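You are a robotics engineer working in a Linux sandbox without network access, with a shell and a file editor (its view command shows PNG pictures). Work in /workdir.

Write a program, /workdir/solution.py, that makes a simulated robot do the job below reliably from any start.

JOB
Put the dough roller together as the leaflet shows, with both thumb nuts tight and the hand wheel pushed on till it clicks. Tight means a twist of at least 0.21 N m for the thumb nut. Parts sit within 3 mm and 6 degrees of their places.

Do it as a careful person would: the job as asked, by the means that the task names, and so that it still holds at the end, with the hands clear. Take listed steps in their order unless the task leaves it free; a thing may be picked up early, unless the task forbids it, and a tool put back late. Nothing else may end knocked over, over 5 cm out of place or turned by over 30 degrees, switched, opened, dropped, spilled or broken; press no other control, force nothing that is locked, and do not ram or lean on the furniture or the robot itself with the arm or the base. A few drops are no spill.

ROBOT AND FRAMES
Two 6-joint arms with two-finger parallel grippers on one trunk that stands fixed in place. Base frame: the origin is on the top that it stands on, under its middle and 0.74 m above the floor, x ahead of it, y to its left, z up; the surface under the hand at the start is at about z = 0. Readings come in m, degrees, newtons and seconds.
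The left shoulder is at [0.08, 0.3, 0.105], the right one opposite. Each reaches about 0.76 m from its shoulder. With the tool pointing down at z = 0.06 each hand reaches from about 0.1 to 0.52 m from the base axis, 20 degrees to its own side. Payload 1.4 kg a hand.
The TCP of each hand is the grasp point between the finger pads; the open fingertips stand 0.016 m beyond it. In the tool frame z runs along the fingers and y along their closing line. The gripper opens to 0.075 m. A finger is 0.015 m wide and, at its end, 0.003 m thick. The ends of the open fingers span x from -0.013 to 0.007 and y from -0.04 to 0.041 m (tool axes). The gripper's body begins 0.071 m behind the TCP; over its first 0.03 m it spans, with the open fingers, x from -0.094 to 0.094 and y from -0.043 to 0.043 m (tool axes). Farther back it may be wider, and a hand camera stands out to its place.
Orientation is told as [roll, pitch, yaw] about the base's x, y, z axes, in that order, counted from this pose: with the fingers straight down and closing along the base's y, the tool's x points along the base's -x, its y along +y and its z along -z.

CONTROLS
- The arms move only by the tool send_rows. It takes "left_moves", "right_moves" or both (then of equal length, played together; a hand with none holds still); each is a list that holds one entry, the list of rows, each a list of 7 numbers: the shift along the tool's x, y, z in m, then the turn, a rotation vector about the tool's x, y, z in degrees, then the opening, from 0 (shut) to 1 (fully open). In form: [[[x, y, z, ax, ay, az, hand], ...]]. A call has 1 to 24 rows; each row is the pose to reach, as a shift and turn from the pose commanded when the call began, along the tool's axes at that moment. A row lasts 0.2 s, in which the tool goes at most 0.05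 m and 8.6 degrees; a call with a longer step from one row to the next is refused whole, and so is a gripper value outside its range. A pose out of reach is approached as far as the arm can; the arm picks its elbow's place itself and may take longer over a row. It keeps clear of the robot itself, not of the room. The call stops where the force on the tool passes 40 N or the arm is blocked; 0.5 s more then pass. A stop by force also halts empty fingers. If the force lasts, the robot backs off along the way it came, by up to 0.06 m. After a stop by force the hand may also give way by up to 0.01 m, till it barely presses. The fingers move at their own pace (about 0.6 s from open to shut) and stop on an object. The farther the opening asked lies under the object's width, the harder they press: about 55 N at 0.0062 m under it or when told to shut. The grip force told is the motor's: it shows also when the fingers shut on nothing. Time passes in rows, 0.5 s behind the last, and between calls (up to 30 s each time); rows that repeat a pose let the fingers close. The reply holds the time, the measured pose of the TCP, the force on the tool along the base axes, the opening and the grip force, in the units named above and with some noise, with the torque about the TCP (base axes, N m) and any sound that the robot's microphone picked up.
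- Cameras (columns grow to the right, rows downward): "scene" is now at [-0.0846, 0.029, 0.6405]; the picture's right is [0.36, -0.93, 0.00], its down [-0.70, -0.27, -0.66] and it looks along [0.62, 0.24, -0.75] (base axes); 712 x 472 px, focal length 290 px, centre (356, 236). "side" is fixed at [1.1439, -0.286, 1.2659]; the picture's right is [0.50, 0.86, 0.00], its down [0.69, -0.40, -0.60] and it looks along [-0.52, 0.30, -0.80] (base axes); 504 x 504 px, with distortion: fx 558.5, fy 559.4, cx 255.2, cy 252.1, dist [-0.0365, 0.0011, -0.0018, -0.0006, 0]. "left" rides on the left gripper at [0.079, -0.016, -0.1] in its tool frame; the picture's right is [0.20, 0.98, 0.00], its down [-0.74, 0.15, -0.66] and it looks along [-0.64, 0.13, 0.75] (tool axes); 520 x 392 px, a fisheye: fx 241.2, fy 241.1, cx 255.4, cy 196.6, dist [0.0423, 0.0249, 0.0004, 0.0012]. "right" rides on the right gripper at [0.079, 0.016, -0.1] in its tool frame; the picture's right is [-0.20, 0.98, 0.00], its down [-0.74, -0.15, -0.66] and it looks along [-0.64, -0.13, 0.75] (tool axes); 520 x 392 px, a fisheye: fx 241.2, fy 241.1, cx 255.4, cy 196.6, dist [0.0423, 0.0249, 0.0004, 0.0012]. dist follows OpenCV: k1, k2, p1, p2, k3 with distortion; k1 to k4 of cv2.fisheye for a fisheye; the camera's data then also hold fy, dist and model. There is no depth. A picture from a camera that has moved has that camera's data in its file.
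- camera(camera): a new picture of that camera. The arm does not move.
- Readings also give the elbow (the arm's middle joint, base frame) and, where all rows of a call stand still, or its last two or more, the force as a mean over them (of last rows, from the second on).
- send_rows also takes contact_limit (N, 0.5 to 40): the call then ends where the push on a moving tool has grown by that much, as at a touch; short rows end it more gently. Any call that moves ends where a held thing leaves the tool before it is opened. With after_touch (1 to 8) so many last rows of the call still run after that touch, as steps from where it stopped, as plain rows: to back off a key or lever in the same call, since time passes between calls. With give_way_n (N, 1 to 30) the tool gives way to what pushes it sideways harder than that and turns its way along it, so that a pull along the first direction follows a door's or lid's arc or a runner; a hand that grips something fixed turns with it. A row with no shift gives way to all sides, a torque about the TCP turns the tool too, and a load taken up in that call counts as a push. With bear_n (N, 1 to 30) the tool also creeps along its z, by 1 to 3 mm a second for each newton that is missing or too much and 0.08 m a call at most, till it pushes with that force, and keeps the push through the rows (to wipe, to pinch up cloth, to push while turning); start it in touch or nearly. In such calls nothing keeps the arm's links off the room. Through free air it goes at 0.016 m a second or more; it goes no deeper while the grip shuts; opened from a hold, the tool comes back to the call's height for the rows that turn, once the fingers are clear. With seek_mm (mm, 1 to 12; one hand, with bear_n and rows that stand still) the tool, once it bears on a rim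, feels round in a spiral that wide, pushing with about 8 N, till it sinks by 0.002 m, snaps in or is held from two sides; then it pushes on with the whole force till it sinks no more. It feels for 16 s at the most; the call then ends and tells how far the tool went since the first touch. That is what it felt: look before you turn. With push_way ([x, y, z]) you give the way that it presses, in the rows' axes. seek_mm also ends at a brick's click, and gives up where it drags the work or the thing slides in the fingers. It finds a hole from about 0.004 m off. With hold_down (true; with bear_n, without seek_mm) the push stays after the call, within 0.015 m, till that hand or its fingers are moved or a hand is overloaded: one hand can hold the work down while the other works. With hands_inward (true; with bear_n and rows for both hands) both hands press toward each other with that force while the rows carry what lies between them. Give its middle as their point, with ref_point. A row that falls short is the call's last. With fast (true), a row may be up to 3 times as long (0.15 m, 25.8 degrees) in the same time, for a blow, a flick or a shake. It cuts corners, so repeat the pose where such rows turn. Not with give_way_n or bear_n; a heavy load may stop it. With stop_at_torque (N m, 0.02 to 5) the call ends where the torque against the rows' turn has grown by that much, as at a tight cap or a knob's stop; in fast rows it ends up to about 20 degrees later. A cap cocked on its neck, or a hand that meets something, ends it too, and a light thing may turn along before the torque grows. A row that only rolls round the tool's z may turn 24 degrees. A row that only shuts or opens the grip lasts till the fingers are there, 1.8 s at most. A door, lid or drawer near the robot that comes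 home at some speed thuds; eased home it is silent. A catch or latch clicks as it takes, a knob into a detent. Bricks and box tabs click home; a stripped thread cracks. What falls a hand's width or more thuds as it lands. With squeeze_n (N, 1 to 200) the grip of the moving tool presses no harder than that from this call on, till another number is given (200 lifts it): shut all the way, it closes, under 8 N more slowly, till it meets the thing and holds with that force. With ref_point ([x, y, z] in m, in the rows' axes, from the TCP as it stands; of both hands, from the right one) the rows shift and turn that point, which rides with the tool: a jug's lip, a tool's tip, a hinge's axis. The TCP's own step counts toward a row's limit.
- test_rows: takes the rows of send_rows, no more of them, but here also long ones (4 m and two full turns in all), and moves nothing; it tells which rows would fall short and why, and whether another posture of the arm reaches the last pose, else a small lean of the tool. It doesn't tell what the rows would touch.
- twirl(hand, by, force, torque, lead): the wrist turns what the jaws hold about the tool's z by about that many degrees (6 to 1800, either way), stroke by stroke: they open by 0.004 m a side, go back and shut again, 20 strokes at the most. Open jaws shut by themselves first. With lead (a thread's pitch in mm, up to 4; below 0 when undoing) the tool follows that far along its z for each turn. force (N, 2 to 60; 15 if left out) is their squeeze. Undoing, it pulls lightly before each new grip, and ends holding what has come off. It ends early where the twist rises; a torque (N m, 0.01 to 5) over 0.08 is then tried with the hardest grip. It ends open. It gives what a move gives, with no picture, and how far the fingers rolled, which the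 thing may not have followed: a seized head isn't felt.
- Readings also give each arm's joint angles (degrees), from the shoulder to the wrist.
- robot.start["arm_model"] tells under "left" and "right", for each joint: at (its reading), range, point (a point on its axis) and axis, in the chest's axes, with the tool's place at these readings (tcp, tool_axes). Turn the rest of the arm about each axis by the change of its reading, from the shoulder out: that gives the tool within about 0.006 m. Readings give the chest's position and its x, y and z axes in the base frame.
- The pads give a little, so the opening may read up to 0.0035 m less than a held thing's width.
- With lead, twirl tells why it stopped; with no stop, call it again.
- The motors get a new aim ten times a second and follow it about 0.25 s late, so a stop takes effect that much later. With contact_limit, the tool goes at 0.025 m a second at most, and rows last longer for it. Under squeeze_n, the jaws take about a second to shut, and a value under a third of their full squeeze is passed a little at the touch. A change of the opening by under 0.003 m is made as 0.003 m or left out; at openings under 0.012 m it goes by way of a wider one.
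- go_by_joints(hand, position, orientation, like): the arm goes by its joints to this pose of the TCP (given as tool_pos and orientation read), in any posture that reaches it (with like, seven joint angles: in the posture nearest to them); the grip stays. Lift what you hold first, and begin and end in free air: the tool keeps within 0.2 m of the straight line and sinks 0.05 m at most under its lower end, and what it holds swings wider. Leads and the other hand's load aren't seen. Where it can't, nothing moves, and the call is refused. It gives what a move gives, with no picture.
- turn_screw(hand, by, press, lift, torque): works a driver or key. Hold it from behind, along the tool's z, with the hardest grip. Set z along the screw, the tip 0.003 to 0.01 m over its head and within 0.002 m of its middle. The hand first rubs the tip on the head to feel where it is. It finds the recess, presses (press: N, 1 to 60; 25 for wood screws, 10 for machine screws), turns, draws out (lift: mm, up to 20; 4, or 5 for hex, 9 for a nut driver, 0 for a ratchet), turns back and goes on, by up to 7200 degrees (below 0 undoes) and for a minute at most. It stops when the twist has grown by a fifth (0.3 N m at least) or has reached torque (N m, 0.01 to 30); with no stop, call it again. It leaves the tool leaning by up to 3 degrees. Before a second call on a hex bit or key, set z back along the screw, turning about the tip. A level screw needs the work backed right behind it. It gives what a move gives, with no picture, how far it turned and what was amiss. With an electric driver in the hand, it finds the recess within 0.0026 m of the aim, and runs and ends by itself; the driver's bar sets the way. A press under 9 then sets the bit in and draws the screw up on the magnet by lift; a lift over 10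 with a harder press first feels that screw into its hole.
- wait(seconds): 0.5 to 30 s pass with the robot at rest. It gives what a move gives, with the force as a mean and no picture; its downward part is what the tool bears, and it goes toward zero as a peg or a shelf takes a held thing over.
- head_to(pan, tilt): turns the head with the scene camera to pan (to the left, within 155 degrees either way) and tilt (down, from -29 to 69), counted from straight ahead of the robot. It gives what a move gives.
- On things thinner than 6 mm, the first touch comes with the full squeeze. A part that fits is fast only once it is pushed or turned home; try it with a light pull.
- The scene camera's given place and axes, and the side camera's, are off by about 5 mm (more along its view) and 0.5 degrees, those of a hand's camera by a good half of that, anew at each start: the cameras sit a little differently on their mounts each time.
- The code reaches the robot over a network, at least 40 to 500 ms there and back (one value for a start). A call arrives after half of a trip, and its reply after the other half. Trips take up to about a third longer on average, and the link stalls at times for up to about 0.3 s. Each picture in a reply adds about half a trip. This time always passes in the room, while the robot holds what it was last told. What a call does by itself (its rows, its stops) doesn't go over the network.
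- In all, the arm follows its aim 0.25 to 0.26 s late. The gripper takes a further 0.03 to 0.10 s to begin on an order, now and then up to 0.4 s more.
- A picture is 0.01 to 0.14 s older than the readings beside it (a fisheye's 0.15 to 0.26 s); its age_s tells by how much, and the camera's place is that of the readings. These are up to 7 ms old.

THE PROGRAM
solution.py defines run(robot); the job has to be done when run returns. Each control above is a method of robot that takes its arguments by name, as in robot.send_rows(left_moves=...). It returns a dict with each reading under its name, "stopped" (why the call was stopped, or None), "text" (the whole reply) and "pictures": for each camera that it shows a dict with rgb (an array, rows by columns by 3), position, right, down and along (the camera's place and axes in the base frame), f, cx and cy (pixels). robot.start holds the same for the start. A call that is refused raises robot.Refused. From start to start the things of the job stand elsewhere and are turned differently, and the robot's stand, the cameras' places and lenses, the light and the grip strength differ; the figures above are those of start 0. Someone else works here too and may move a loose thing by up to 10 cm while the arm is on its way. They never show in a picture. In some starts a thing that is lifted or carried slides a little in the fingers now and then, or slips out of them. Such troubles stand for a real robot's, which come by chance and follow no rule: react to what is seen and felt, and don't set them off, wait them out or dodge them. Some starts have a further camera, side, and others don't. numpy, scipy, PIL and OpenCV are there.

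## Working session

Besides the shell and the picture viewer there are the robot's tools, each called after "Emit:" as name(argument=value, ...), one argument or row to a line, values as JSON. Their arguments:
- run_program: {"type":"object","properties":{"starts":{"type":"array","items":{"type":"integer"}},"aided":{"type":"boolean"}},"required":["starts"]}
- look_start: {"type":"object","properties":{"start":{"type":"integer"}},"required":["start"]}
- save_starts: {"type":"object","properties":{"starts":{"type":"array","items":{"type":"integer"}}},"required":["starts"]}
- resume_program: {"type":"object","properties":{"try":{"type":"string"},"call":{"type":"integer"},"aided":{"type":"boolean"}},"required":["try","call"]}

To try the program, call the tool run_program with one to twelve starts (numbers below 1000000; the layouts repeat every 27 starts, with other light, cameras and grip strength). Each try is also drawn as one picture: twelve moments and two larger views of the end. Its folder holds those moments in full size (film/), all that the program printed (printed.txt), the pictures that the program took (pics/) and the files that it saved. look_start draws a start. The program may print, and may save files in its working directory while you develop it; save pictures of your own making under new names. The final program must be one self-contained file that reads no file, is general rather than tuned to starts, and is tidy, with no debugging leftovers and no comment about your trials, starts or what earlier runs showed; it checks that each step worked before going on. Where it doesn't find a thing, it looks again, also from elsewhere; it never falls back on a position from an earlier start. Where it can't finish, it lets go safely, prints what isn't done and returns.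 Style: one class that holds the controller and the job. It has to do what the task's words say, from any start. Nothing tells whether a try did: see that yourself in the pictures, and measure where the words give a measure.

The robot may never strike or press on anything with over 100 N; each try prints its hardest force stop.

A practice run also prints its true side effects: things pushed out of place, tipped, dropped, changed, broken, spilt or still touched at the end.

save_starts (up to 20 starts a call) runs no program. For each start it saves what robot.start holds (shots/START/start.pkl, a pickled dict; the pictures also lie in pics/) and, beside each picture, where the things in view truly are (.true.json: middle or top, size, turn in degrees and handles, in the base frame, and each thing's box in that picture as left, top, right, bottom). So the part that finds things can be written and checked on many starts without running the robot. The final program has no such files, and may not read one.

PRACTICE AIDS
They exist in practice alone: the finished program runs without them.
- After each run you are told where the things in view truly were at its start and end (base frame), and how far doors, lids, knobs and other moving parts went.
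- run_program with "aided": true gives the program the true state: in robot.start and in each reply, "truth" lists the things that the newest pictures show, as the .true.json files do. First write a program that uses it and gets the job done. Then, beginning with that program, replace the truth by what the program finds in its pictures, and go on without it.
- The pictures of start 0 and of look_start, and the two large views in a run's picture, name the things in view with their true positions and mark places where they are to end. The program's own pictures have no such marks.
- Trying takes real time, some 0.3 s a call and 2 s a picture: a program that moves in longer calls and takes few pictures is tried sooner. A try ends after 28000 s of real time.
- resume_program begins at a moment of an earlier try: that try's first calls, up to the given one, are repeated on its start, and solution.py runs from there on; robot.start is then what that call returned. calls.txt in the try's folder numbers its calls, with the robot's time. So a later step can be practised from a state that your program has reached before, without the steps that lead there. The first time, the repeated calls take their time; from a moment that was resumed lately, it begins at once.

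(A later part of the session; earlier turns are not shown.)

```bash
cd /workdir; cat src/h_work.py
```

```text
    # ------------------------------------------------------------ taking a part and putting it down

    def approach(self, arm, thing, tool):
        """Looks at a loose part once more from close by, and brings the tool to this pose in the part's frame."""
        if not self.travel(arm, self.posture(arm, shift(HOVER * Z) @ thing.pose @ tool)) or not self.confirm(arm, thing):
            return False
        target = thing.pose @ tool
        if not np.isfinite(self.merit(arm, target[None], arm.opening, thing, 0.002)[0]):
            return False
        for height, slack in ((0.02, 8), (0, 2)):
            if self.glide(arm, shift(height * Z) @ target):
                self.trim(arm, shift(height * Z) @ target, TIP, variance(2.5, 2.5, slack, 1.5, 1.5, 2), 2)
        if norm(apply(self.tool(arm), TIP) - apply(target, TIP)) < 0.007:
            return True
        self.rise(arm, HOVER)
        return False

    def pick(self, plan):
        """Takes a part. False if the hand didn't get to it."""
        arm, thing = plan.arm, plan.thing
        arm.opening = plan.gape
        arm.failed.append(thing.pose @ plan.tool)
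        if not self.approach(arm, thing, plan.tool):
            return False
        self.set_fingers(arm, 0)
        if abs(arm.width - plan.width) > GRIP_PLAY:
            self.set_fingers(arm, max(arm.width + 0.008, plan.gape))
            self.rise(arm, HOVER)
            self.lose(thing)
            return False
        if thing.kind in STANDS and thing.home is None:
            self.fixtures.append((SHAPES[STANDS[thing.kind]], thing.pose))
        if not self.on_frame(thing):
            thing.home = thing.pose
        thing.grip = inv(plan.grasp @ twist(gap(np.eye(4), inv(thing.pose @ plan.tool) @ self.tool(arm)) * [1, 0, 1, 0, 1, 0]))
        arm.held, thing.width = thing, plan.width
        self.rise(arm, HOVER)
        arm.failed.pop()
        return True

    def shove(self, thing, reach):
        """Slides a part that is hard to reach to a better place. False if that is harder still."""
        merit, arm, gape, start, end = max(self.shoves(thing), key=lambda way: way[0], default=[-np.inf] * 5)
        if merit <= reach - 1:
            return False
        arm.opening = gape
        arm.failed.append(thing.pose @ start)
        if self.approach(arm, thing, start):
            self.set_fingers(arm, NARROW)
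            self.glide(arm, thing.pose @ end, 0.2, free=False)
            self.set_fingers(arm, gape)
            self.rise(arm, 0.06)
            self.forget(thing)
            thing.pose = thing.pose @ end @ inv(start)
        return True

    def let_go(self, arm, meant, way=Z):
        """Opens the fingers a little, turns the tool as it was meant to stand, and draws it off the part."""
        thing, arm.held = arm.held, None
        thing.pose = self.tool(arm) @ thing.grip
        self.relax(arm)
        self.set_fingers(arm, thing.width + 0.007)
        if norm(gap(self.tool(arm), meant)[3:]) > rad(3):
            self.glide(arm, pose(meant[:3, :3], apply(self.tool(arm), TIP) + 0.002 * way) @ shift(-TIP), free=False)
        self.rise(arm, 0.05, unit(way - meant[:3, 1] * (way @ meant[:3, 1])))

    def put_down(self, arm, place):
        """Sets the held part on the table: at this place, or where it came from if the arm doesn't get there."""
        thing = arm.held
        for place in (place, thing.home):
            if self.travel(arm, self.posture(arm, shift(0.03 * Z) @ place @ inv(thing.grip))):
                break
            arm.failed.append(place @ inv(thing.grip))
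        self.sight_held(arm, self.look(arm))
        for height in (0.012, -0.008):
            self.glide(arm, shift(height * Z) @ place @ inv(thing.grip), 0.2, free=height > 0)
        self.let_go(arm, self.tool(arm))
        thing.pose = shift((thing.pose - place)[:3, 3] * [1, 1, 0]) @ place

    # ------------------------------------------------------------ putting a part in

    def tool_at(self, arm, seat, height):
        """Where the tool is when its part is that far from a seat."""
        return self.frame @ shift(height * HANDLING[arm.held.kind].way) @ seat @ inv(arm.held.grip)

    def offset(self, kind, seat, T):
        """How far a part at T (in the frame) is from a seat along its way in, and beside that way, at its worse end."""
        how = HANDLING[kind]
        d = apply(T, how.ends) - apply(seat, how.ends)
        return (d @ how.way).max(), norm(np.cross(d, how.way), axis=1).max()

    def held_offset(self, arm, seat):
        return self.offset(arm.held.kind, seat, inv(self.frame) @ self.tool(arm) @ arm.held.grip)

    def swung(self, arm, q, height):
        """A posture raised by the shoulder alone, which leaves all other joints where friction holds them."""
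        return q + LIFT * height / (self.motion(arm, (self.tool(arm, q) @ arm.held.grip)[:3, 3], q)[2] @ LIFT)

    def locate(self, arm):
        """Finds the held part and the frame in one picture."""
        view = self.look(arm)
        self.sight_held(arm, view)
        self.sight_frame(arm, view)

    def line_up(self, arm, seat):
        """Brings the held part right before where it engages, by sight."""
        how = HANDLING[arm.held.kind]
        for _ in range(4):
            self.locate(arm)
            entry = self.posture(arm, self.tool_at(arm, seat, how.entry))
            if entry[2] < LOW[2] + 0.01 or np.abs(entry - np.clip(entry, LOW, HIGH)).max() > rad(1):
                return False
            hover = self.tool(arm, self.swung(arm, entry, 0.006)) if how.way[2] else self.tool_at(arm, seat, how.entry + 0.005)
            if self.held_offset(arm, seat)[0] > how.entry + 0.017:
                self.glide(arm, hover)
            elif not self.trim(arm, hover, arm.held.grip[:3, 3], how.tolerance):
                break
        return True

    def wiggle(self, arm, seat, height):
        """Moves the held part round in a growing spiral, turning it to and fro, while it is pushed toward this height."""
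        how, grip = HANDLING[arm.held.kind], arm.held.grip
        angle = np.linspace(0, 8 * np.pi, 41)[:, None]
        size = np.minimum(0.3 + angle / 28, (8 * np.pi - angle) / 3)
        round_about = 0.0065 * size * (np.cos(angle) * X + np.sin(angle) * np.cross(how.way, X))
        parts = shift(round_about + height * how.way) @ seat @ pose(rot(rad(1.5) * size * np.sin(0.62 * angle) * Z))
        self.follow(arm, self.posture(arm, self.frame @ parts @ inv(grip)), free=False)

    def work_in(self, arm, seat, depth):
        """Whether the held part has come this near to its seat. If it hasn't, it is wiggled."""
        how = HANDLING[arm.held.kind]
        for wiggled in (False, True):
            self.locate(arm)
            height, beside = self.held_offset(arm, seat)
            engaged = height < depth and beside < 2.5 * how.vague
            if wiggled or engaged:
                return engaged
            self.wiggle(arm, seat, min(height, how.entry) - 0.009)

    def let_down(self, arm, seat):
        """Moves the held part in with a light push. False if it doesn't go in."""
        how = HANDLING[arm.held.kind]
        depth = how.entry - 0.014 - self.held_offset(arm, seat)[0]
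        if how.way[2]:
            self.follow(arm, [self.swung(arm, arm.q, depth)], 0.15, free=False)
        else:
            self.glide(arm, shift(depth * self.frame[:3, :3] @ how.way) @ self.tool(arm), 0.15, free=False)
        if not self.work_in(arm, seat, how.entry - 0.0035):
            return False
        fall = how.loose + self.release(arm, arm.held, seat[None], inv(arm.held.grip)[None], arm.held.width)[0][0]
        if how.loose or self.held_offset(arm, seat)[0] < fall + 0.002:
            return True
        self.glide(arm, self.tool_at(arm, seat, fall if fall else -0.005), 0.2, free=False)
        return self.work_in(arm, seat, 1.3 * fall + 0.005) or self.held_offset(arm, seat)[0] < how.entry - 0.015

    def put_in(self, arm, seat):
        """Puts the held part into its seat, or else back where it came from. True if it was let go in the seat."""
        how = HANDLING[arm.held.kind]
        if self.travel(arm, self.posture(arm, self.tool_at(arm, seat, how.above))):
            for across, along in ((0, 0), (-1, 0), (1, 0), (0, 1), (0, -1)):
                if not self.line_up(arm, shift(how.vague * (across * X + along * np.cross(how.way, X))) @ seat):
                    break
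                if self.let_down(arm, seat):
                    self.let_go(arm, self.tool_at(arm, seat, 0), Z if how.way[2] else -self.tool(arm)[:3, 2])
                    self.set_fingers(arm, FULL_OPENING)
                    return True
                self.glide(arm, self.tool_at(arm, seat, how.entry + 0.008))
            self.rise(arm, 0.03, self.frame[:3, :3] @ how.way)
        arm.failed.append(self.tool_at(arm, seat, how.above - 0.01))
        self.put_down(arm, arm.held.home)
        return False

    def inspect(self, arm, thing, seat, heights, enough=0.5):
        """Seeks a part at about these heights over its seat. Gives its pose in the frame, or None."""
        view = self.look(arm)
        self.sight_frame(arm, view)
        way, others = HANDLING[thing.kind].way, self.screens(arm, view, thing.pose)
        spread = variance(*(0.8 + 2.2 * np.abs(way @ seat[:3, :3])), 2, 2, 1)
        fits = [fit(view, SHAPES[thing.kind], inv(view.pose) @ self.frame @ shift(h * way) @ seat, spread, others) for h in heights]
        found = max(fits, key=lambda f: f.quality + 0.1 * (f is fits[0]))
        return inv(self.frame) @ view.pose @ found.pose if found.quality > enough and found.support > 15 else None

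    def check(self, arm, thing, seat, enough):
        """Whether a part is seen well enough to rest where it should. If it sticks on its way there, it is pushed home."""
        how, T = HANDLING[thing.kind], None
        seat = planar(*seat[:2, 3], yaw_of(seat), seat[2, 3]) if how.way[2] else seat
        for count in range(4):
            T = self.inspect(self.look_at(thing) if count else arm, thing, seat, np.arange(how.loose, how.entry + 0.006, 0.006), enough)
            if T is None:
                continue
            thing.pose, (height, beside) = self.frame @ T, self.offset(thing.kind, seat, T)
            if height < how.loose + 0.004 and beside < 0.004:
                thing.pose = self.frame @ shift((T - seat)[:3, 3] * [1, 1, 0]) @ seat
                self.fitted.append(thing)
                self.forget(thing)
                return True
            if count in (1, 2) and beside < 0.004:
                shape, end = SHAPES[thing.kind], max(how.ends, key=lambda end: T[:3, :3] @ end @ how.way)
                face = 0.009 if thing.kind == "wheel" else (shape.centre + shape.extent)[2]
                self.push(thing, apply(T, 0.55 * end) + face * how.way, [8, 14])
        if T is None:
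            self.forget(thing)
        return False

    # ------------------------------------------------------------ the nuts and the wheel

    def stroke(self, arm, nut):
        """The longest clockwise run of grasps round a nut that the arm can follow."""
        best, score = [], -np.inf
        for lean in range(0, 51, 5):
            grasps = holds([NUT_RIM], np.arange(270, -270, -STROKE_STEP), [lean], 0)[0]
            tools = shift([[0 * Z], [0.012 * Z]]) @ nut.pose @ grasps
            fine = (self.ease(arm, tools) > -0.3).all(0)
            if fine.any():
                fine[fine] = (self.room(arm, self.posture(arm, tools[:, fine]), 0.046, nut) > TOUCH).all(0)
            for run in np.split(np.arange(len(fine)), np.flatnonzero(np.diff(fine)) + 1):
                run = run[max(len(run) - 25, 0) // 2:][:25]
                if fine[run[0]] and len(run) - lean / 8 > score:
                    best, score = grasps[run], len(run) - lean / 8
        return best

    def tighten(self, arm, path):
        """Turns a nut in small steps with the full grip, till it resists enough. Gives the twist that it took."""
        self.set_fingers(arm, 0)
        twists = []
        for before, q in zip(path, path[1:]):
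            self.play(arm, [self.rest(arm, q) + np.clip((q - before) / rad(0.05), -1, 1) * PLAY] * 2)
            twists.append(self.reply[arm.name + "_torque"][2] - WRIST_DRAG)
            if min(twists[-2:]) > TWIST or self.blocked:
                break
        return max(twists)

    def screw(self, nut, seat):
        """Runs a nut down stroke by stroke, with a light grip that slips once it is seated, and then tightens it."""
        self.begin_afresh()
        nut.pose = self.frame @ seat
        arm, grasps = max(((arm, self.stroke(arm, nut)) for arm in self.arms),
                          key=lambda way: len(way[1]) - 100 * norm((nut.pose[:3, 3] - arm_base(way[0].side))[:2]))
        if len(grasps) < 4:
            raise RuntimeError("there is no room to turn a nut")
        height, arm.opening = HANDLING["nut"].loose, 0.048
        self.travel(arm, self.posture(arm, nut.pose @ shift(0.04 * Z) @ grasps[0]))
        self.sight_frame(arm, self.look(arm))
        self.glide(arm, self.frame @ seat @ shift(height * Z) @ grasps[0])
        for count in range(20 + 600 // len(grasps)):
            T = self.inspect(arm, nut, seat, height + np.array([0, -0.002, 0.002]))
            before, height = height, height - 0.0003 if T is None else (T - seat)[2, 3]
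            stud = self.frame @ seat @ shift((height - 0.001) * Z)
            self.trim(arm, stud @ grasps[0], TIP, variance(2, 2, 2.5, 2, 2, 5), 1)
            if height < 0.002 and before - height < 1e-5 * len(grasps) or height < -0.002:
                tools = stud @ turned(Z, np.arange(0, -STROKE_STEP * min(len(grasps) - 1, 8), -1.5)) @ grasps[0]
                twist = self.tighten(arm, self.posture(arm, tools))
            else:
                self.set_fingers(arm, 0.029)
                self.follow(arm, self.posture(arm, stud @ grasps[::-2][::-1]), free=False, relax=False)
                twist = 0
            self.relax(arm)
            self.set_fingers(arm, 0.048)
            if twist > TWIST:
                self.rise(arm, 0.05)
                return
            path = self.posture(arm, stud @ grasps[::2])
            self.follow(arm, path[np.abs(path - arm.q).max(1).argmin()::-1])
        raise RuntimeError("a nut didn't get tight")

    def press(self, arm, force):
        """Pushes with the fingertips for a moment, by laying the aim beyond them."""
        bend = self.bend(arm, arm.q, force, apply(self.tool(arm), TIP))
        self.play(arm, [self.rest(arm, arm.q) + bend + np.clip(bend, -0.7 * PLAY, 0.7 * PLAY)] * 4, 0.3)
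        self.play(arm, [self.rest(arm, arm.q)] * 2, 0.5)

    def push(self, thing, point, forces):
        """Pushes a part along its way in, with the fingertips on either side of a point (in the frame), till it clicks."""
        way, slants = HANDLING[thing.kind].way, range(-40, 41, 10)
        R = rot(np.cross(Z, way) * np.pi / 2) @ Rotation.from_euler("XYZ", list(product(slants, slants, range(0, 360, 30))), True).as_matrix() @ DOWN
        tools = pose(R, point - R @ [0.001, 0, 0.016])
        merit = [np.minimum(self.merit(arm, self.frame @ shift(0.004 * way) @ tools, 0.022, None), self.merit(arm, self.frame @ shift(0.05 * way) @ tools, 0.022, None))
                 - 30 * (1 + R[:, :, 2] @ way) for arm in self.arms]
        if not np.isfinite(np.max(merit)):
            return
        k, n = np.unravel_index(np.argmax(merit), np.shape(merit))
        arm, (away, near, nearer, beyond) = self.arms[k], self.frame @ shift(np.outer([0.05, 0.03, 0.02, -0.005], way)) @ tools[n]
        arm.opening = 0.022
        arm.failed.append(beyond)
        if self.travel(arm, self.posture(arm, away)):
            for tool in (near, nearer):
                self.sight_frame(arm, self.look(arm))
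                self.glide(arm, tool)
                self.trim(arm, tool, TIP, variance(*(1.5 + 1.5 * np.abs(way)), 3, 3, 3))
            self.glide(arm, beyond, 0.15, free=False)
            for force in forces:
                if not self.snapped:
                    self.press(arm, -force * self.frame[:3, :3] @ way)
            self.rise(arm, 0.05, self.frame[:3, :3] @ way)

    def push_on(self, wheel, seat):
        """Pushes the wheel along its shaft till it clicks."""
        for _ in range(6):
            if not self.snapped:
                self.push(wheel, seat[:3, 3] - 0.009 * Y, range(8, 37, 4))
        if not self.snapped:
            raise RuntimeError("the wheel didn't click")

    # ------------------------------------------------------------ the job

    def find_frame(self, picture):
        view = self.scene_view(picture)
        for found in spot(view, "frame", np.array([0.38, 0.12]), 0.25, 2)[:1]:
            if found.quality > 0.65:
                self.frame = planar(*found.pose[:2, 3], wrap(yaw_of(found.pose), np.pi))
                self.fixtures = [(SHAPES["frame"], self.frame), (SHAPES["mast"], np.eye(4))]

    def get_ready(self):
        """Finds the frame, learns where the hands' cameras sit, and seeks the parts."""
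        pictures = self.robot.start["pictures"]
        self.find_frame(pictures["scene"])
        for pan in (0, 40, -30):
            if self.frame is None:
                self.find_frame(self.look_round(pan, 50))
        if self.frame is None:
            raise RuntimeError("the roller's frame wasn't found")
        for arm in self.arms:
            arm.mount = find_mount(view_of(pictures[arm.name]), arm.side, arm.width)
            self.sight_frame(arm, self.hand_view(arm, pictures[arm.name]))
            self.anchor(arm)
            self.follow(arm, self.route(arm, self.parked(arm, np.degrees(arm.q[0]) * arm.side)), pause=1)
        self.search([kind for kind, _ in STEPS])
        on_table = [T[:2, 3] for shape, T in self.obstacles() if shape is not SHAPES["tin"]] + [arm_base(side)[:2] for side in (1, -1)]
        self.places = PLACES[Delaunay(on_table).find_simplex(PLACES[:, :2]) >= 0]

    def on_frame(self, thing):
        return thing.pose[2, 3] > 0.045 and (np.abs((inv(self.frame) @ thing.pose)[:2, 3]) < [0.1, 0.17]).all() and thing.home is not None

    def loose(self, kind):
        """The loose parts that will do as this kind, each in that kind's frame; those that lie best come first."""
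        things = [t for t in self.things if t.kind == kind or {t.kind, kind} == set(BUSHES)]
        for thing in things:
            if thing.kind != kind or kind == "block" and thing.pose[2, 2] < -0.5:
                thing.kind, thing.pose = kind, thing.pose @ FLIPS[kind]
        ranks = [round(t.pose[2, 2] - 0.3) + 3 * self.on_frame(t) for t in things]
        return [thing for thing, rank in zip(things, ranks) if rank == max(ranks)]

    def candidates(self, kind):
        """The parts to choose from. They are sought if none is known, and looked at from close by if in doubt."""
        searches = 0
        for _ in range(20):
            things = self.loose(kind)
            upright = bool(things) and things[0].pose[2, 2] > 0.8
            doubtful = [t for t in (things if upright else self.things) if t.kind == kind and not t.sure]
            if doubtful:
                if not self.confirm(self.look_at(doubtful[0]), doubtful[0]):
                    self.hunt(doubtful[0])
            elif not upright and self.missing(family_of(kind)) > 0 and searches < 3:
                self.search(family_of(kind))
                searches += 1
                if searches == 2:
                    self.upset.add(family_of(kind))
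                    self.mistaken = []
            else:
                break
        if not self.loose(kind):
            raise RuntimeError(f"no {kind} was found")
        return self.loose(kind)

    def choose(self, kind, seat):
        """The best next move toward getting a part into a seat."""
        things = self.candidates(kind)
        if things[0].pose[2, 2] > 0.8 or kind not in BLOCKS:
            gives = [self.giving(arm, things[0], seat) for arm in self.arms]
            plans = [self.plan(thing, HANDLING[kind], gives) for thing in things]
        else:
            plans = [self.moving(thing, True) for thing in things]
        plan = max(plans, key=lambda plan: (plan.merit, plan.reach))
        return plan.reach < -2.5 and self.clearing(plan.thing, plan.reach) or plan

    def carry_out(self, plan):
        """True if the plan's part is in its seat afterwards."""
        arm, thing = plan.arm, plan.thing
        hard = plan.reach < (-2.5 if thing.kind in ("plate", "bridge") else -4.5)
        if hard and thing.kind not in STANDS and not self.on_frame(thing) and self.shove(thing, plan.reach):
            return False
        if not np.isfinite(plan.merit):
            raise RuntimeError(f"the {thing.kind} can't be reached")
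        if not self.pick(plan):
            return False
        if plan.last:
            return self.put_in(arm, plan.goal) and self.check(arm, thing, plan.goal, 0.55)
        self.put_down(arm, plan.goal)
        thing.sure = thing.pose[2, :3] @ thing.home[2, :3] > 0.9
        return False

    def begin_afresh(self):
        self.snapped = False
        for arm in self.arms:
            arm.failed, arm.looked = [], []

    def fit_part(self, kind, seat):
        """Gets a part of this kind into a seat, trying anew after whatever goes amiss."""
        self.begin_afresh()
        for _ in range(20):
            plan, known = self.choose(kind, seat), len(self.things)
            try:
                if self.carry_out(plan):
                    return plan.thing
            except InterruptedError:
                self.rise(plan.arm, 0.02)
                over_seat = plan.last and self.offset(kind, plan.goal, inv(self.frame) @ plan.thing.pose)[1] < 0.005
                if over_seat and self.check(plan.arm, plan.thing, plan.goal, 0.68):
                    return plan.thing
            if len(self.things) < known:
                self.hunt(plan.thing)
        raise RuntimeError(f"the {kind} couldn't be put in")

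    def withdraw(self):
        """Puts back what is still held, and takes the hands clear."""
        troubles = InterruptedError, RuntimeError, self.robot.Refused
        for arm in sorted(self.arms, key=lambda arm: not arm.held):
            with suppress(*troubles):
                if arm.held:
                    self.put_down(arm, arm.held.home)
            with suppress(*troubles):
                self.travel(arm, self.parked(arm))

    def work(self):
        undone = [(kind, seat) for kind, seats in STEPS for seat in seats]
        try:
            self.get_ready()
            while undone:
                kind, seat = undone[0]
                thing = self.fit_part(kind, seat)
                if kind == "nut":
                    self.screw(thing, seat)
                elif kind == "wheel":
                    self.push_on(thing, seat)
                self.built = joined(self.built, SHAPES[kind], (inv(self.frame) @ thing.pose)[:3, 3])
                undone.pop(0)
        except (RuntimeError, self.robot.Refused) as trouble:
            print(f"Stopped: {trouble}. Not done: {', '.join(kind for kind, _ in undone)}.")
        if self.frame is not None:
            self.withdraw()


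def run(robot):
    Assembler(robot).work()
```

```bash
cd /workdir; cat src/d_vision.py
```

```text
# ---------------------------------------------------------------- pictures

def ramp(value, zero, one):
    return np.clip((value - zero) / (one - zero), 0, 1)


def view_of(picture):
    """A picture made ready for fitting: its lens, its colours, and where it is usable."""
    rgb = picture["rgb"].astype(np.float32)
    axes = np.array([picture["right"], picture["down"], picture["along"]], float).T
    view = Record(pose=pose(rot(rotvec(axes)), picture["position"]), fisheye=picture.get("model") == "fisheye",
                  focal=np.array([picture["f"], picture.get("fy", picture["f"])]),
                  centre=np.array([picture["cx"], picture["cy"]]), dist=picture.get("dist"), rgb=picture["rgb"],
                  sees=lambda P: P[:, 2] > 0.02)
    view.colour = cv2.GaussianBlur(rgb @ np.float32([[1 / 3, 1.2, 0.5], [1 / 3, -1.2, 0.5], [1 / 3, 0, -1]]), (0, 0), 0.6)
    view.free = np.zeros(rgb.shape[:2], np.uint8)
    view.free[2:-2, 2:-2] = 1
    if view.fisheye:
        view.free[norm(np.indices(rgb.shape[:2]).T - view.centre[::-1], axis=-1).T > 285] = 0
    view.whole = view.free.copy()
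    return view


def tints_of(view):
    """For each tint, how much each pixel looks like it rather than like the wooden table."""
    rgb, usable = view.rgb.astype(np.float32), view.free > 0
    r, g, b = np.moveaxis(np.log(cv2.GaussianBlur(rgb, (0, 0), 0.8) + 25), -1, 0)
    light, red, yellow = (r + g + b) / 3, 1.6 * (r - g), 1.2 * ((r + g) / 2 - b)
    grey = usable & (np.abs(red) < 0.22) & (np.abs(yellow) < 0.25) & (light > 4.0)
    if grey.sum() > 500:
        red, yellow = red - np.percentile(red[grey], 20), yellow - np.percentile(yellow[grey], 15)
    wood = np.float32(usable & (light > 4.3) & (red > 0.15) & (red < 0.75) & (yellow > 0.17) & (yellow < 1.6 * red) & (yellow > 0.8 * red))
    wide = [cv2.GaussianBlur(cv2.resize(wood * a, None, fx=0.25, fy=0.25, interpolation=cv2.INTER_AREA), (0, 0), 5)
            + 0.01 * np.median(a[wood > 0] if wood.any() else a) for a in (light, red, yellow, 1 + 0 * light)]
    table = [cv2.resize(a / wide[3], rgb.shape[1::-1]) for a in wide[:3]]
    light, hue = light - table[0], (red + yellow) / np.maximum(table[1] + table[2], 0.3)
    tints = np.zeros((6,) + rgb.shape[:2], np.float32)
    tints[WHITE] = ramp(hue, 0.65, 0.35) * ramp(yellow, -0.25, -0.15) * ramp(light, -0.2, 0.1)
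    tints[RED] = ramp(red - table[1], 0.1, 0.35) * ramp(red - yellow, 0.05, 0.2)
    tints[BLUE] = ramp(yellow, -0.05, -0.2)
    tints[BLACK] = ramp(hue + 0.5 * np.minimum(light + 0.2, 0), 0.7, 0.4) * ramp(yellow, -0.25, -0.1) * ramp(light, 0.15, -0.15)
    shine = ramp(light, 0.08, 0.22) * ramp(hue + light, 0.55, 0.8)
    tints[BRASS] = np.maximum(ramp(yellow - table[2], 0.12, 0.3), shine) * ramp(hue, 0.15, 0.35) * ramp(red - yellow, 0.3, 0.15)
    return tints


def project(view, P):
    """Pixels of points in the camera's frame."""
    if not view.fisheye:
        return P[..., :2] / np.maximum(P[..., 2:], 1e-3) * view.focal + view.centre
    off = np.hypot(P[..., 0], P[..., 1]) + 1e-12
    angle = np.minimum(np.arctan2(off, P[..., 2]), 1.4)
    bent = angle * np.polyval([*view.dist[::-1], 1], angle * angle)
    return P[..., :2] * (bent / off)[..., None] * view.focal + view.centre


def sample(image, pixels):
    flat = pixels.astype(np.float32).reshape(len(pixels), -1, 2)
    return cv2.remap(image, flat, None, cv2.INTER_LINEAR).reshape(pixels.shape[:-1] + image.shape[2:])


def read(view, T, P):
    """The colours along a band of points on a thing at T (base frame), its mean tints, and whether all of it is seen."""
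    pixels = project(view, apply(inv(view.pose) @ T, P))
    return Record(colour=sample(view.colour, pixels).mean(1), tints=[sample(t, pixels).mean() for t in view.tints],
                  seen=sample(view.free, pixels).min() > 0)


def finger_lines(side, width):
    return (FINGERS + np.array([[Y], [-Y]]) * width / 2) * [1, side, 1]


def hide(view, P, border=2):
    """Marks the picture as unusable within the hull of these points (camera frame)."""
    hull = cv2.convexHull(np.int32(np.clip(project(view, P), -5000, 5000).round()))
    cv2.fillPoly(view.free, [hull], 0)
    cv2.polylines(view.free, [hull], True, 0, 2 * border)


def hide_hand(view, side, width, mount):
    share = np.linspace(0, 1, 5)[:, None, None]
    body = np.array([[8, -62, -68], [8, 0, -68], [8, 62, -68], [8, 62, -110], [8, -62, -110]]) / 1e3
    roots = [line[0] + np.array([[6, 0, 0], [-90, 0, 0], [6, -line[0, 1] * 1e3, 0], [-90, -line[0, 1] * 1e3, 0]]) / 1e3
             for line in finger_lines(side, width)]
    for corners in (*finger_lines(side, width), body, *roots):
        hide(view, apply(inv(mount), (corners * share + np.roll(corners, 1, 0) * (1 - share)).reshape(-1, 3)))


def hide_balls(view, balls):
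    """Marks the picture as unusable behind these balls (base frame)."""
    P = apply(inv(view.pose), balls[:, :3])
    for pixel, depth, radius in zip(project(view, P), P[:, 2], balls[:, 3]):
        if depth > 0.1 and norm(pixel) < 3000:
            cv2.circle(view.free, tuple(map(int, pixel)), int(1.15 * view.focal[0] * radius / depth + 4), 0, -1)


def past_fingers(P, eye, width):
    """Which points (tool frame) the hand's camera sees beside or before the fingers."""
    seen = P[:, 2] > -0.06
    for axis, level in ((0, 0.007), (1, width / 2), (1, -width / 2)):
        share = (level - eye[axis]) / (P[:, axis] - eye[axis] + 1e-12)
        x, y, z = (eye + share[:, None] * (P - eye)).T * 1e3
        thick = np.interp(-z, [-15, 12, 50], [3, 8, 24])
        inside = (z < 16) & (x < 7.5) & (x > np.interp(-z, [-16, 2, 33, 68], [-6, -22, -48, -82]))
        inside &= (np.abs(y) > 500 * width - 0.8) & (np.abs(y) < 500 * width + thick + 1)
        seen &= ~(inside & (share > 0) & (share < 1.004))
    return seen


def finger_edges(side, width):
    """Points on the fingers' outlines: place, tangent and weight, as edges_in gives them."""
    P, tangent = [], []
    for line, (k, count) in product(finger_lines(side, width), ((0, 5), (1, 20), (2, 10), (4, 14), (5, 10))):
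        P.append(line[k] + np.linspace(0.1, 0.9, count)[:, None] * (line[k + 1] - line[k]))
        tangent.append(np.tile(0.002 * unit(line[k + 1] - line[k]), (count, 1)))
    return np.vstack(P), np.vstack(tangent), np.ones(sum(map(len, P)))


def find_mount(view, side, width):
    """Where the hand's camera sits in the tool frame, from the fingers that it sees."""
    nominal = inv(np.diag([1, side, 1, 1]) @ MOUNT @ np.diag([side, 1, 1, 1]))
    edges = P, tangent, _ = finger_edges(side, width)
    pixels = project(view, apply(nominal, P))
    normals = unit(project(view, apply(nominal, P + 0.01 * tangent)) - pixels)[:, ::-1] * [1, -1]
    middles = pixels.reshape(2, -1, 2).mean(1).repeat(len(P) // 2, 0)
    normals *= np.sign(((pixels - middles) * normals).sum(1))[:, None]
    shifts = np.array(list(product(np.arange(-0.012, 0.0121, 0.0015), repeat=3)))
    pixels = project(view, apply(nominal, P + shifts[:, None]))
    light = np.log(cv2.GaussianBlur(view.colour[..., 0], (0, 0), 1.0) + 15)
    contrast = np.clip(sample(light, pixels + 2 * normals) - sample(light, pixels - 2 * normals), -0.3, 0.3).mean(1)
    found = align(view, edges, nominal @ shift(shifts[contrast.argmax()]), nominal, variance(3, 3, 3, 0.2, 0.2, 0.2), (3, 2, 2, 1.5))
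    return inv(found.pose)


def edges_in(view, shape, T, others=()):
    """The visible edge points of a shape at pose T; `others` are (shape, pose) that may hide them. Camera frame."""
    index, P, _ = seen_edges(shape, inv(T)[:3, 3])
    rays = apply(T, P)
    keep = np.flatnonzero((sample(view.free, project(view, rays)) > 0) & view.sees(rays)) if len(P) else index
    for other, where in others:
        back = inv(where)
        keep = keep[ray_hits(other, back[:3, 3], rays[keep] @ back[:3, :3].T).min(1) > 0.997]
    return P[keep], (shape.tangent * shape.step)[index[keep]], shape.weight[index[keep]]


def match(view, pixels, normals, reach):
    """The offset along each normal to the likeliest edge in the picture, and how clear that edge is."""
    step = 0.5 if reach < 4 else 1.0
    across = np.arange(-reach - 1.5 * step - 0.5, reach + 1.5 * step + 0.51, step)
    along = np.multiply.outer([-1.0, 0, 1], normals[:, ::-1] * [1, -1]).swapaxes(0, 1)
    strip = sample(view.colour, pixels[:, None, None] + across[:, None, None] * normals[:, None, None] + along[:, None]).mean(2)
    k = round(1 / step)
    slope = norm(strip[:, k:] - strip[:, :-k], axis=-1) / (strip[..., 0].mean(1, keepdims=True) + 25)
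    across = (across[k:] + across[:-k]) / 2
    peak = (slope[:, 1:-1] >= slope[:, 2:]) & (slope[:, 1:-1] > slope[:, :-2])
    best = (peak * np.sqrt(np.minimum(slope[:, 1:-1], 0.2)) * np.exp(-(across[1:-1] / reach) ** 2)).argmax(1) + 1
    rows = np.arange(len(best))
    a, b, c = (slope[rows, best + k] for k in (-1, 0, 1))
    offset = across[best] + step * np.clip(0.5 * (a - c) / (a - 2 * b + c - 1e-9), -0.5, 0.5)
    return offset, ramp(b, 0.015, 0.075) * peak[rows, best - 1] * (sample(view.free, pixels + offset[:, None] * normals) > 0)


def align(view, edges, T, prior, spread, reaches, slack=0.0):
    """Moves pose T till the edge points lie on the picture's edges. `spread` is the prior's covariance.

    A seventh unknown lets the outline swell by a fraction of a pixel, as blur makes it do."""
    P, tangent, weight = edges
    if len(P) < 8:
        return Record(pose=T, quality=0.0, support=0.0, information=np.zeros((6, 6)))
    stiffness = np.eye(7) / 0.2 ** 2
    stiffness[:6, :6] = np.linalg.inv(spread)
    for reach in reaches:
        Q = apply(T, P)
        pixels = project(view, Q)
        run = (project(view, Q + 0.01 * tangent @ T[:3, :3].T) - pixels) * 100
        normals = unit(run)[:, ::-1] * [1, -1]
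        loose = np.hypot(1, slack * view.focal[0] / norm(Q, axis=1, keepdims=True))
        offset, clear = match(view, pixels, normals * loose, reach)
        share = weight * np.minimum(1, norm(run, axis=1) / 2)
        slope = np.stack([((project(view, Q + 1e-5 * e) - pixels) * normals).sum(1) * 1e5 for e in T[:3, :3].T], 1) / loose
        swell = (slope * (P - P.mean(0))).sum(1)
        J = np.column_stack([slope, np.cross(P, slope), unit(swell) * np.sqrt(len(P))])
        back, d = np.r_[gap(np.eye(4), inv(T) @ prior), 0], np.zeros(7)
        for scale in (0.6, 0.6, 0.25, 0.25, 0.25):
            trust = share * clear / (1 + ((offset - J @ d) / max(0.5, reach * scale)) ** 2) ** 2
            H = (J.T * trust) @ J
            d = np.linalg.solve(H + stiffness, J.T @ (trust * offset) + stiffness @ back)
        T = T @ twist(d[:6])
    support = (share * clear * (np.abs(offset - J @ d) < 0.8)).sum()
    return Record(pose=T, quality=support / share.sum(), support=support,
                  information=H[:6, :6] - np.outer(H[6, :6], H[6, :6]) / (H[6, 6] + stiffness[6, 6]))


def fit(view, shape, T, spread, others=(), prior=None, wide=False):
    prior = T if prior is None else prior
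    for reaches in [(14, 10, 7)] * wide + [(4, 3, 3), (2, 2, 1.5)]:
        found = align(view, edges_in(view, shape, T, others), T, prior, spread, reaches, shape.slack)
        T = found.pose
    return found


def agreement(view, shape, poses, depth):
    """For each pose (camera frame), how well the colours change across the shape's outline."""
    eyes = inv(poses)[:, :3, 3] - shape.centre
    _, first, group = np.unique(np.round(np.column_stack([4 * unit(eyes), 2 * np.log2(norm(eyes, axis=1))])),
                                axis=0, return_index=True, return_inverse=True)
    marks = np.float32([outline(shape, eye + shape.centre) for eye in eyes[first]])[group]
    poses, stack, score, usable = np.float32(poses), view.tints.reshape(6, -1), 0, True
    height, width = view.free.shape
    for way in (-1, 1):
        pixels = project(view, apply(poses, marks[..., :3] + way * depth * marks[..., 3:6]))
        cell = np.int32(np.clip(pixels[..., 1] + 0.5, 0, height - 1)) * width + np.int32(np.clip(pixels[..., 0] + 0.5, 0, width - 1))
        score, usable = score - way * stack[marks[..., 6].astype(int), cell], usable & (view.free.ravel()[cell] > 0)
    return (score * usable).sum(1) / np.maximum(usable.sum(1), 0.6 * usable.shape[1])


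def climb(view, shape, poses, spread, rounds=5, count=300):
    """A random search round these poses (camera frame), narrowing as it goes. Gives the best and its score."""
    random, root = np.random.default_rng(0), np.linalg.cholesky(spread + 1e-14 * np.eye(6))
    pixel = norm(apply(poses[0], shape.centre)) / view.focal[0]
    reach = np.sqrt(np.diag(spread)[:3].max() + np.diag(spread)[3:].max() * shape.extent.max() ** 2 / 2)
    for k in range(rounds):
        steps = random.normal(size=(count, 6)) @ root.T * 0.55 ** k
        poses = np.concatenate([poses, poses[np.arange(count) % len(poses)] @ pose(rot(steps[:, 3:]), steps[:, :3])])
        score = agreement(view, shape, poses, float(np.clip(reach * 0.55 ** k / 2, 1.5 * pixel, 0.008)))
        poses = poses[np.argsort(-score)[:8]]
    return poses[0], score.max()


def seek(view, shape, expected, spread, others=()):
    """Fits a shape that is about where it is expected, from the more starting points the worse it fits.

    An unlikely pose loses some of its quality."""
    random, root, best = np.random.default_rng(0), np.linalg.cholesky(spread), Record(quality=-1)
    for k in range(11):
        if k == 1:
            start = climb(view, shape, expected[None], 4 * spread)[0]
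        else:
            start = expected if k < 3 else best.pose @ twist(1.5 * root @ random.normal(size=6))
        found = fit(view, shape, start, spread, others, expected, wide=k > 1)
        d = gap(np.eye(4), inv(expected) @ found.pose)
        found.quality -= 0.2 - 8 / (40 + d @ np.linalg.solve(spread, d))
        best = max(best, found, key=lambda f: f.quality)
        if best.quality > 0.8 - 0.015 * k:
            break
    return best


def variance(*sigma):
    """A pose's covariance from its spread: three lengths in mm, three angles in degrees."""
    return np.diag(np.r_[np.array(sigma[:3]) / 1e3, rad(sigma[3:])] ** 2)


def spot(view, kind, centre, radius, count, allowed=None, side=0):
    """Looks for things of a kind that stand on the table round `centre`. Gives fits in the base frame, best first."""
    shape, rest, eye = SHAPES[kind], LIES[kind][side] if side else RESTS[kind], inv(view.pose)
    size = norm(shape.extent[:2])
    step = float(np.clip(size / 6, 0.005, 0.012))
    grid = np.array(list(product(np.arange(-radius, radius + step, step), repeat=2))) + centre[:2]
    main = max(shape.solids, key=lambda s: (s.tint != PLAIN) * s.half.prod() * (norm(s.mid[:2]) < 0.02))
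    grid = np.column_stack([grid, 0 * grid[:, 0] + apply(rest, main.mid)[2]])
    pixels = project(view, apply(eye, grid)).reshape(round(len(grid) ** 0.5), -1, 2)
    likely = np.where(sample(view.free, pixels) > 0, sample(view.tints[main.tint], pixels), size > 0.15).ravel() > 0.3
    grid = grid[likely | (kind in ("leaflet", "frame"))]
    grid = grid[allowed(grid)] if allowed and len(grid) else grid
    if not len(grid):
        return []
    period = PERIODS.get(kind, 2 * np.pi)
    yaws = np.arange(-period / 2, period / 2, min(1.6 * step / size, 0.5))
    pick = np.random.default_rng(0).permutation(len(grid) * len(yaws))[:30000]
    spots = np.column_stack([grid[pick // len(yaws), :2], yaws[pick % len(yaws)]])
    poses = eye @ planar(*spots.T) @ rest
    score = np.concatenate([agreement(view, shape, poses[k:k + 3000], min(0.8 * step, 0.008)) for k in range(0, len(poses), 3000)])
    turn = np.degrees(yaws[1] - yaws[0]) if len(yaws) > 1 else 0.1
    level = np.kron(np.eye(2), rest[:3, :3].T)
    found = []
    while len(found) < count and score.max() > 0.15:
        close = norm(spots[:, :2] - spots[score.argmax(), :2], axis=1) < max(0.03, 0.35 * size)
        tries, left = [], np.where(close, score, -1)
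        while len(tries) < 3 and left.max() > 0.65 * score.max():
            best = left.argmax()
            T, colour = climb(view, shape, poses[best:best + 1], level @ variance(*[step * 1e3] * 2, 1.5, 0, 0, turn) @ level.T, 4, 150)
            tries.append(fit(view, shape, T, level @ variance(5, 5, 2, 0.5, 0.5, 8) @ level.T))
            tries[-1].colour = colour
            left[np.abs(wrap(spots[:, 2] - spots[best, 2], period)) < 0.6] = -1
        found.append(max(tries, key=lambda f: f.quality + 2 * f.colour))
        found[-1].pose = view.pose @ found[-1].pose
        score[close] = -1
    return sorted(found, key=lambda f: -f.quality - f.colour)


def spot_fallen(view, kind, centre, radius, count, allowed):
    """The same for things that have fallen, and may lean on something."""
    fallen = []
    for side in range(3):
        for rough in spot(view, kind, centre, radius, count, allowed, side):
            if rough.colour > 0.35:
                T = seek(view, SHAPES[kind], inv(view.pose) @ rough.pose, variance(3, 3, 3, 8, 8, 8)).pose
                poses = [T, T @ FLIPS[kind]] if kind in FLIPS else [T]
                found = max((fit(view, SHAPES[kind], T, variance(2, 2, 2, 3, 3, 3)) for T in poses), key=lambda f: f.quality)
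                found.colour, found.pose = agreement(view, SHAPES[kind], found.pose[None], 0.002)[0], view.pose @ found.pose
                fallen.append(found)
    return sorted(fallen, key=lambda f: -2 * f.quality - f.colour)


def spot_tins(view, xs, ys):
    """Looks for tins by their edges alone, since they mirror the table's colour. Gives poses in the base frame."""
    shape, eye = SHAPES["tin"], view.pose[:3, 3]
    x, y = np.array(list(product(xs, ys))).T
    poses = inv(view.pose) @ planar(x, y, np.arctan2(y - eye[1], x - eye[0]))
    _, P, out = seen_edges(shape, inv(poses)[:, :3, 3].mean(0))
    inner, outer = (project(view, apply(poses, P + way * 0.005 * out)) for way in (-1, 1))
    a, b = sample(view.colour, inner), sample(view.colour, outer)
    contrast = np.minimum(norm(a - b, axis=-1) / (a[..., 0] + b[..., 0] + 50), 0.1)
    score, found = (contrast * sample(view.free, inner) * sample(view.free, outer)).mean(1), []
    for _ in range(3):
        close = np.hypot(x - x[score.argmax()], y - y[score.argmax()]) < 0.1
        fits = [fit(view, shape, T, variance(10, 10, 2, 0.3, 0.3, 0.1)) for T in poses[np.argsort(-score * close)[:4]]]
        found.append(max(fits, key=lambda f: f.quality * f.support))
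        score[close] = 0
    return [view.pose @ f.pose for f in found if f.quality > 0.42 and f.support > 70]
```

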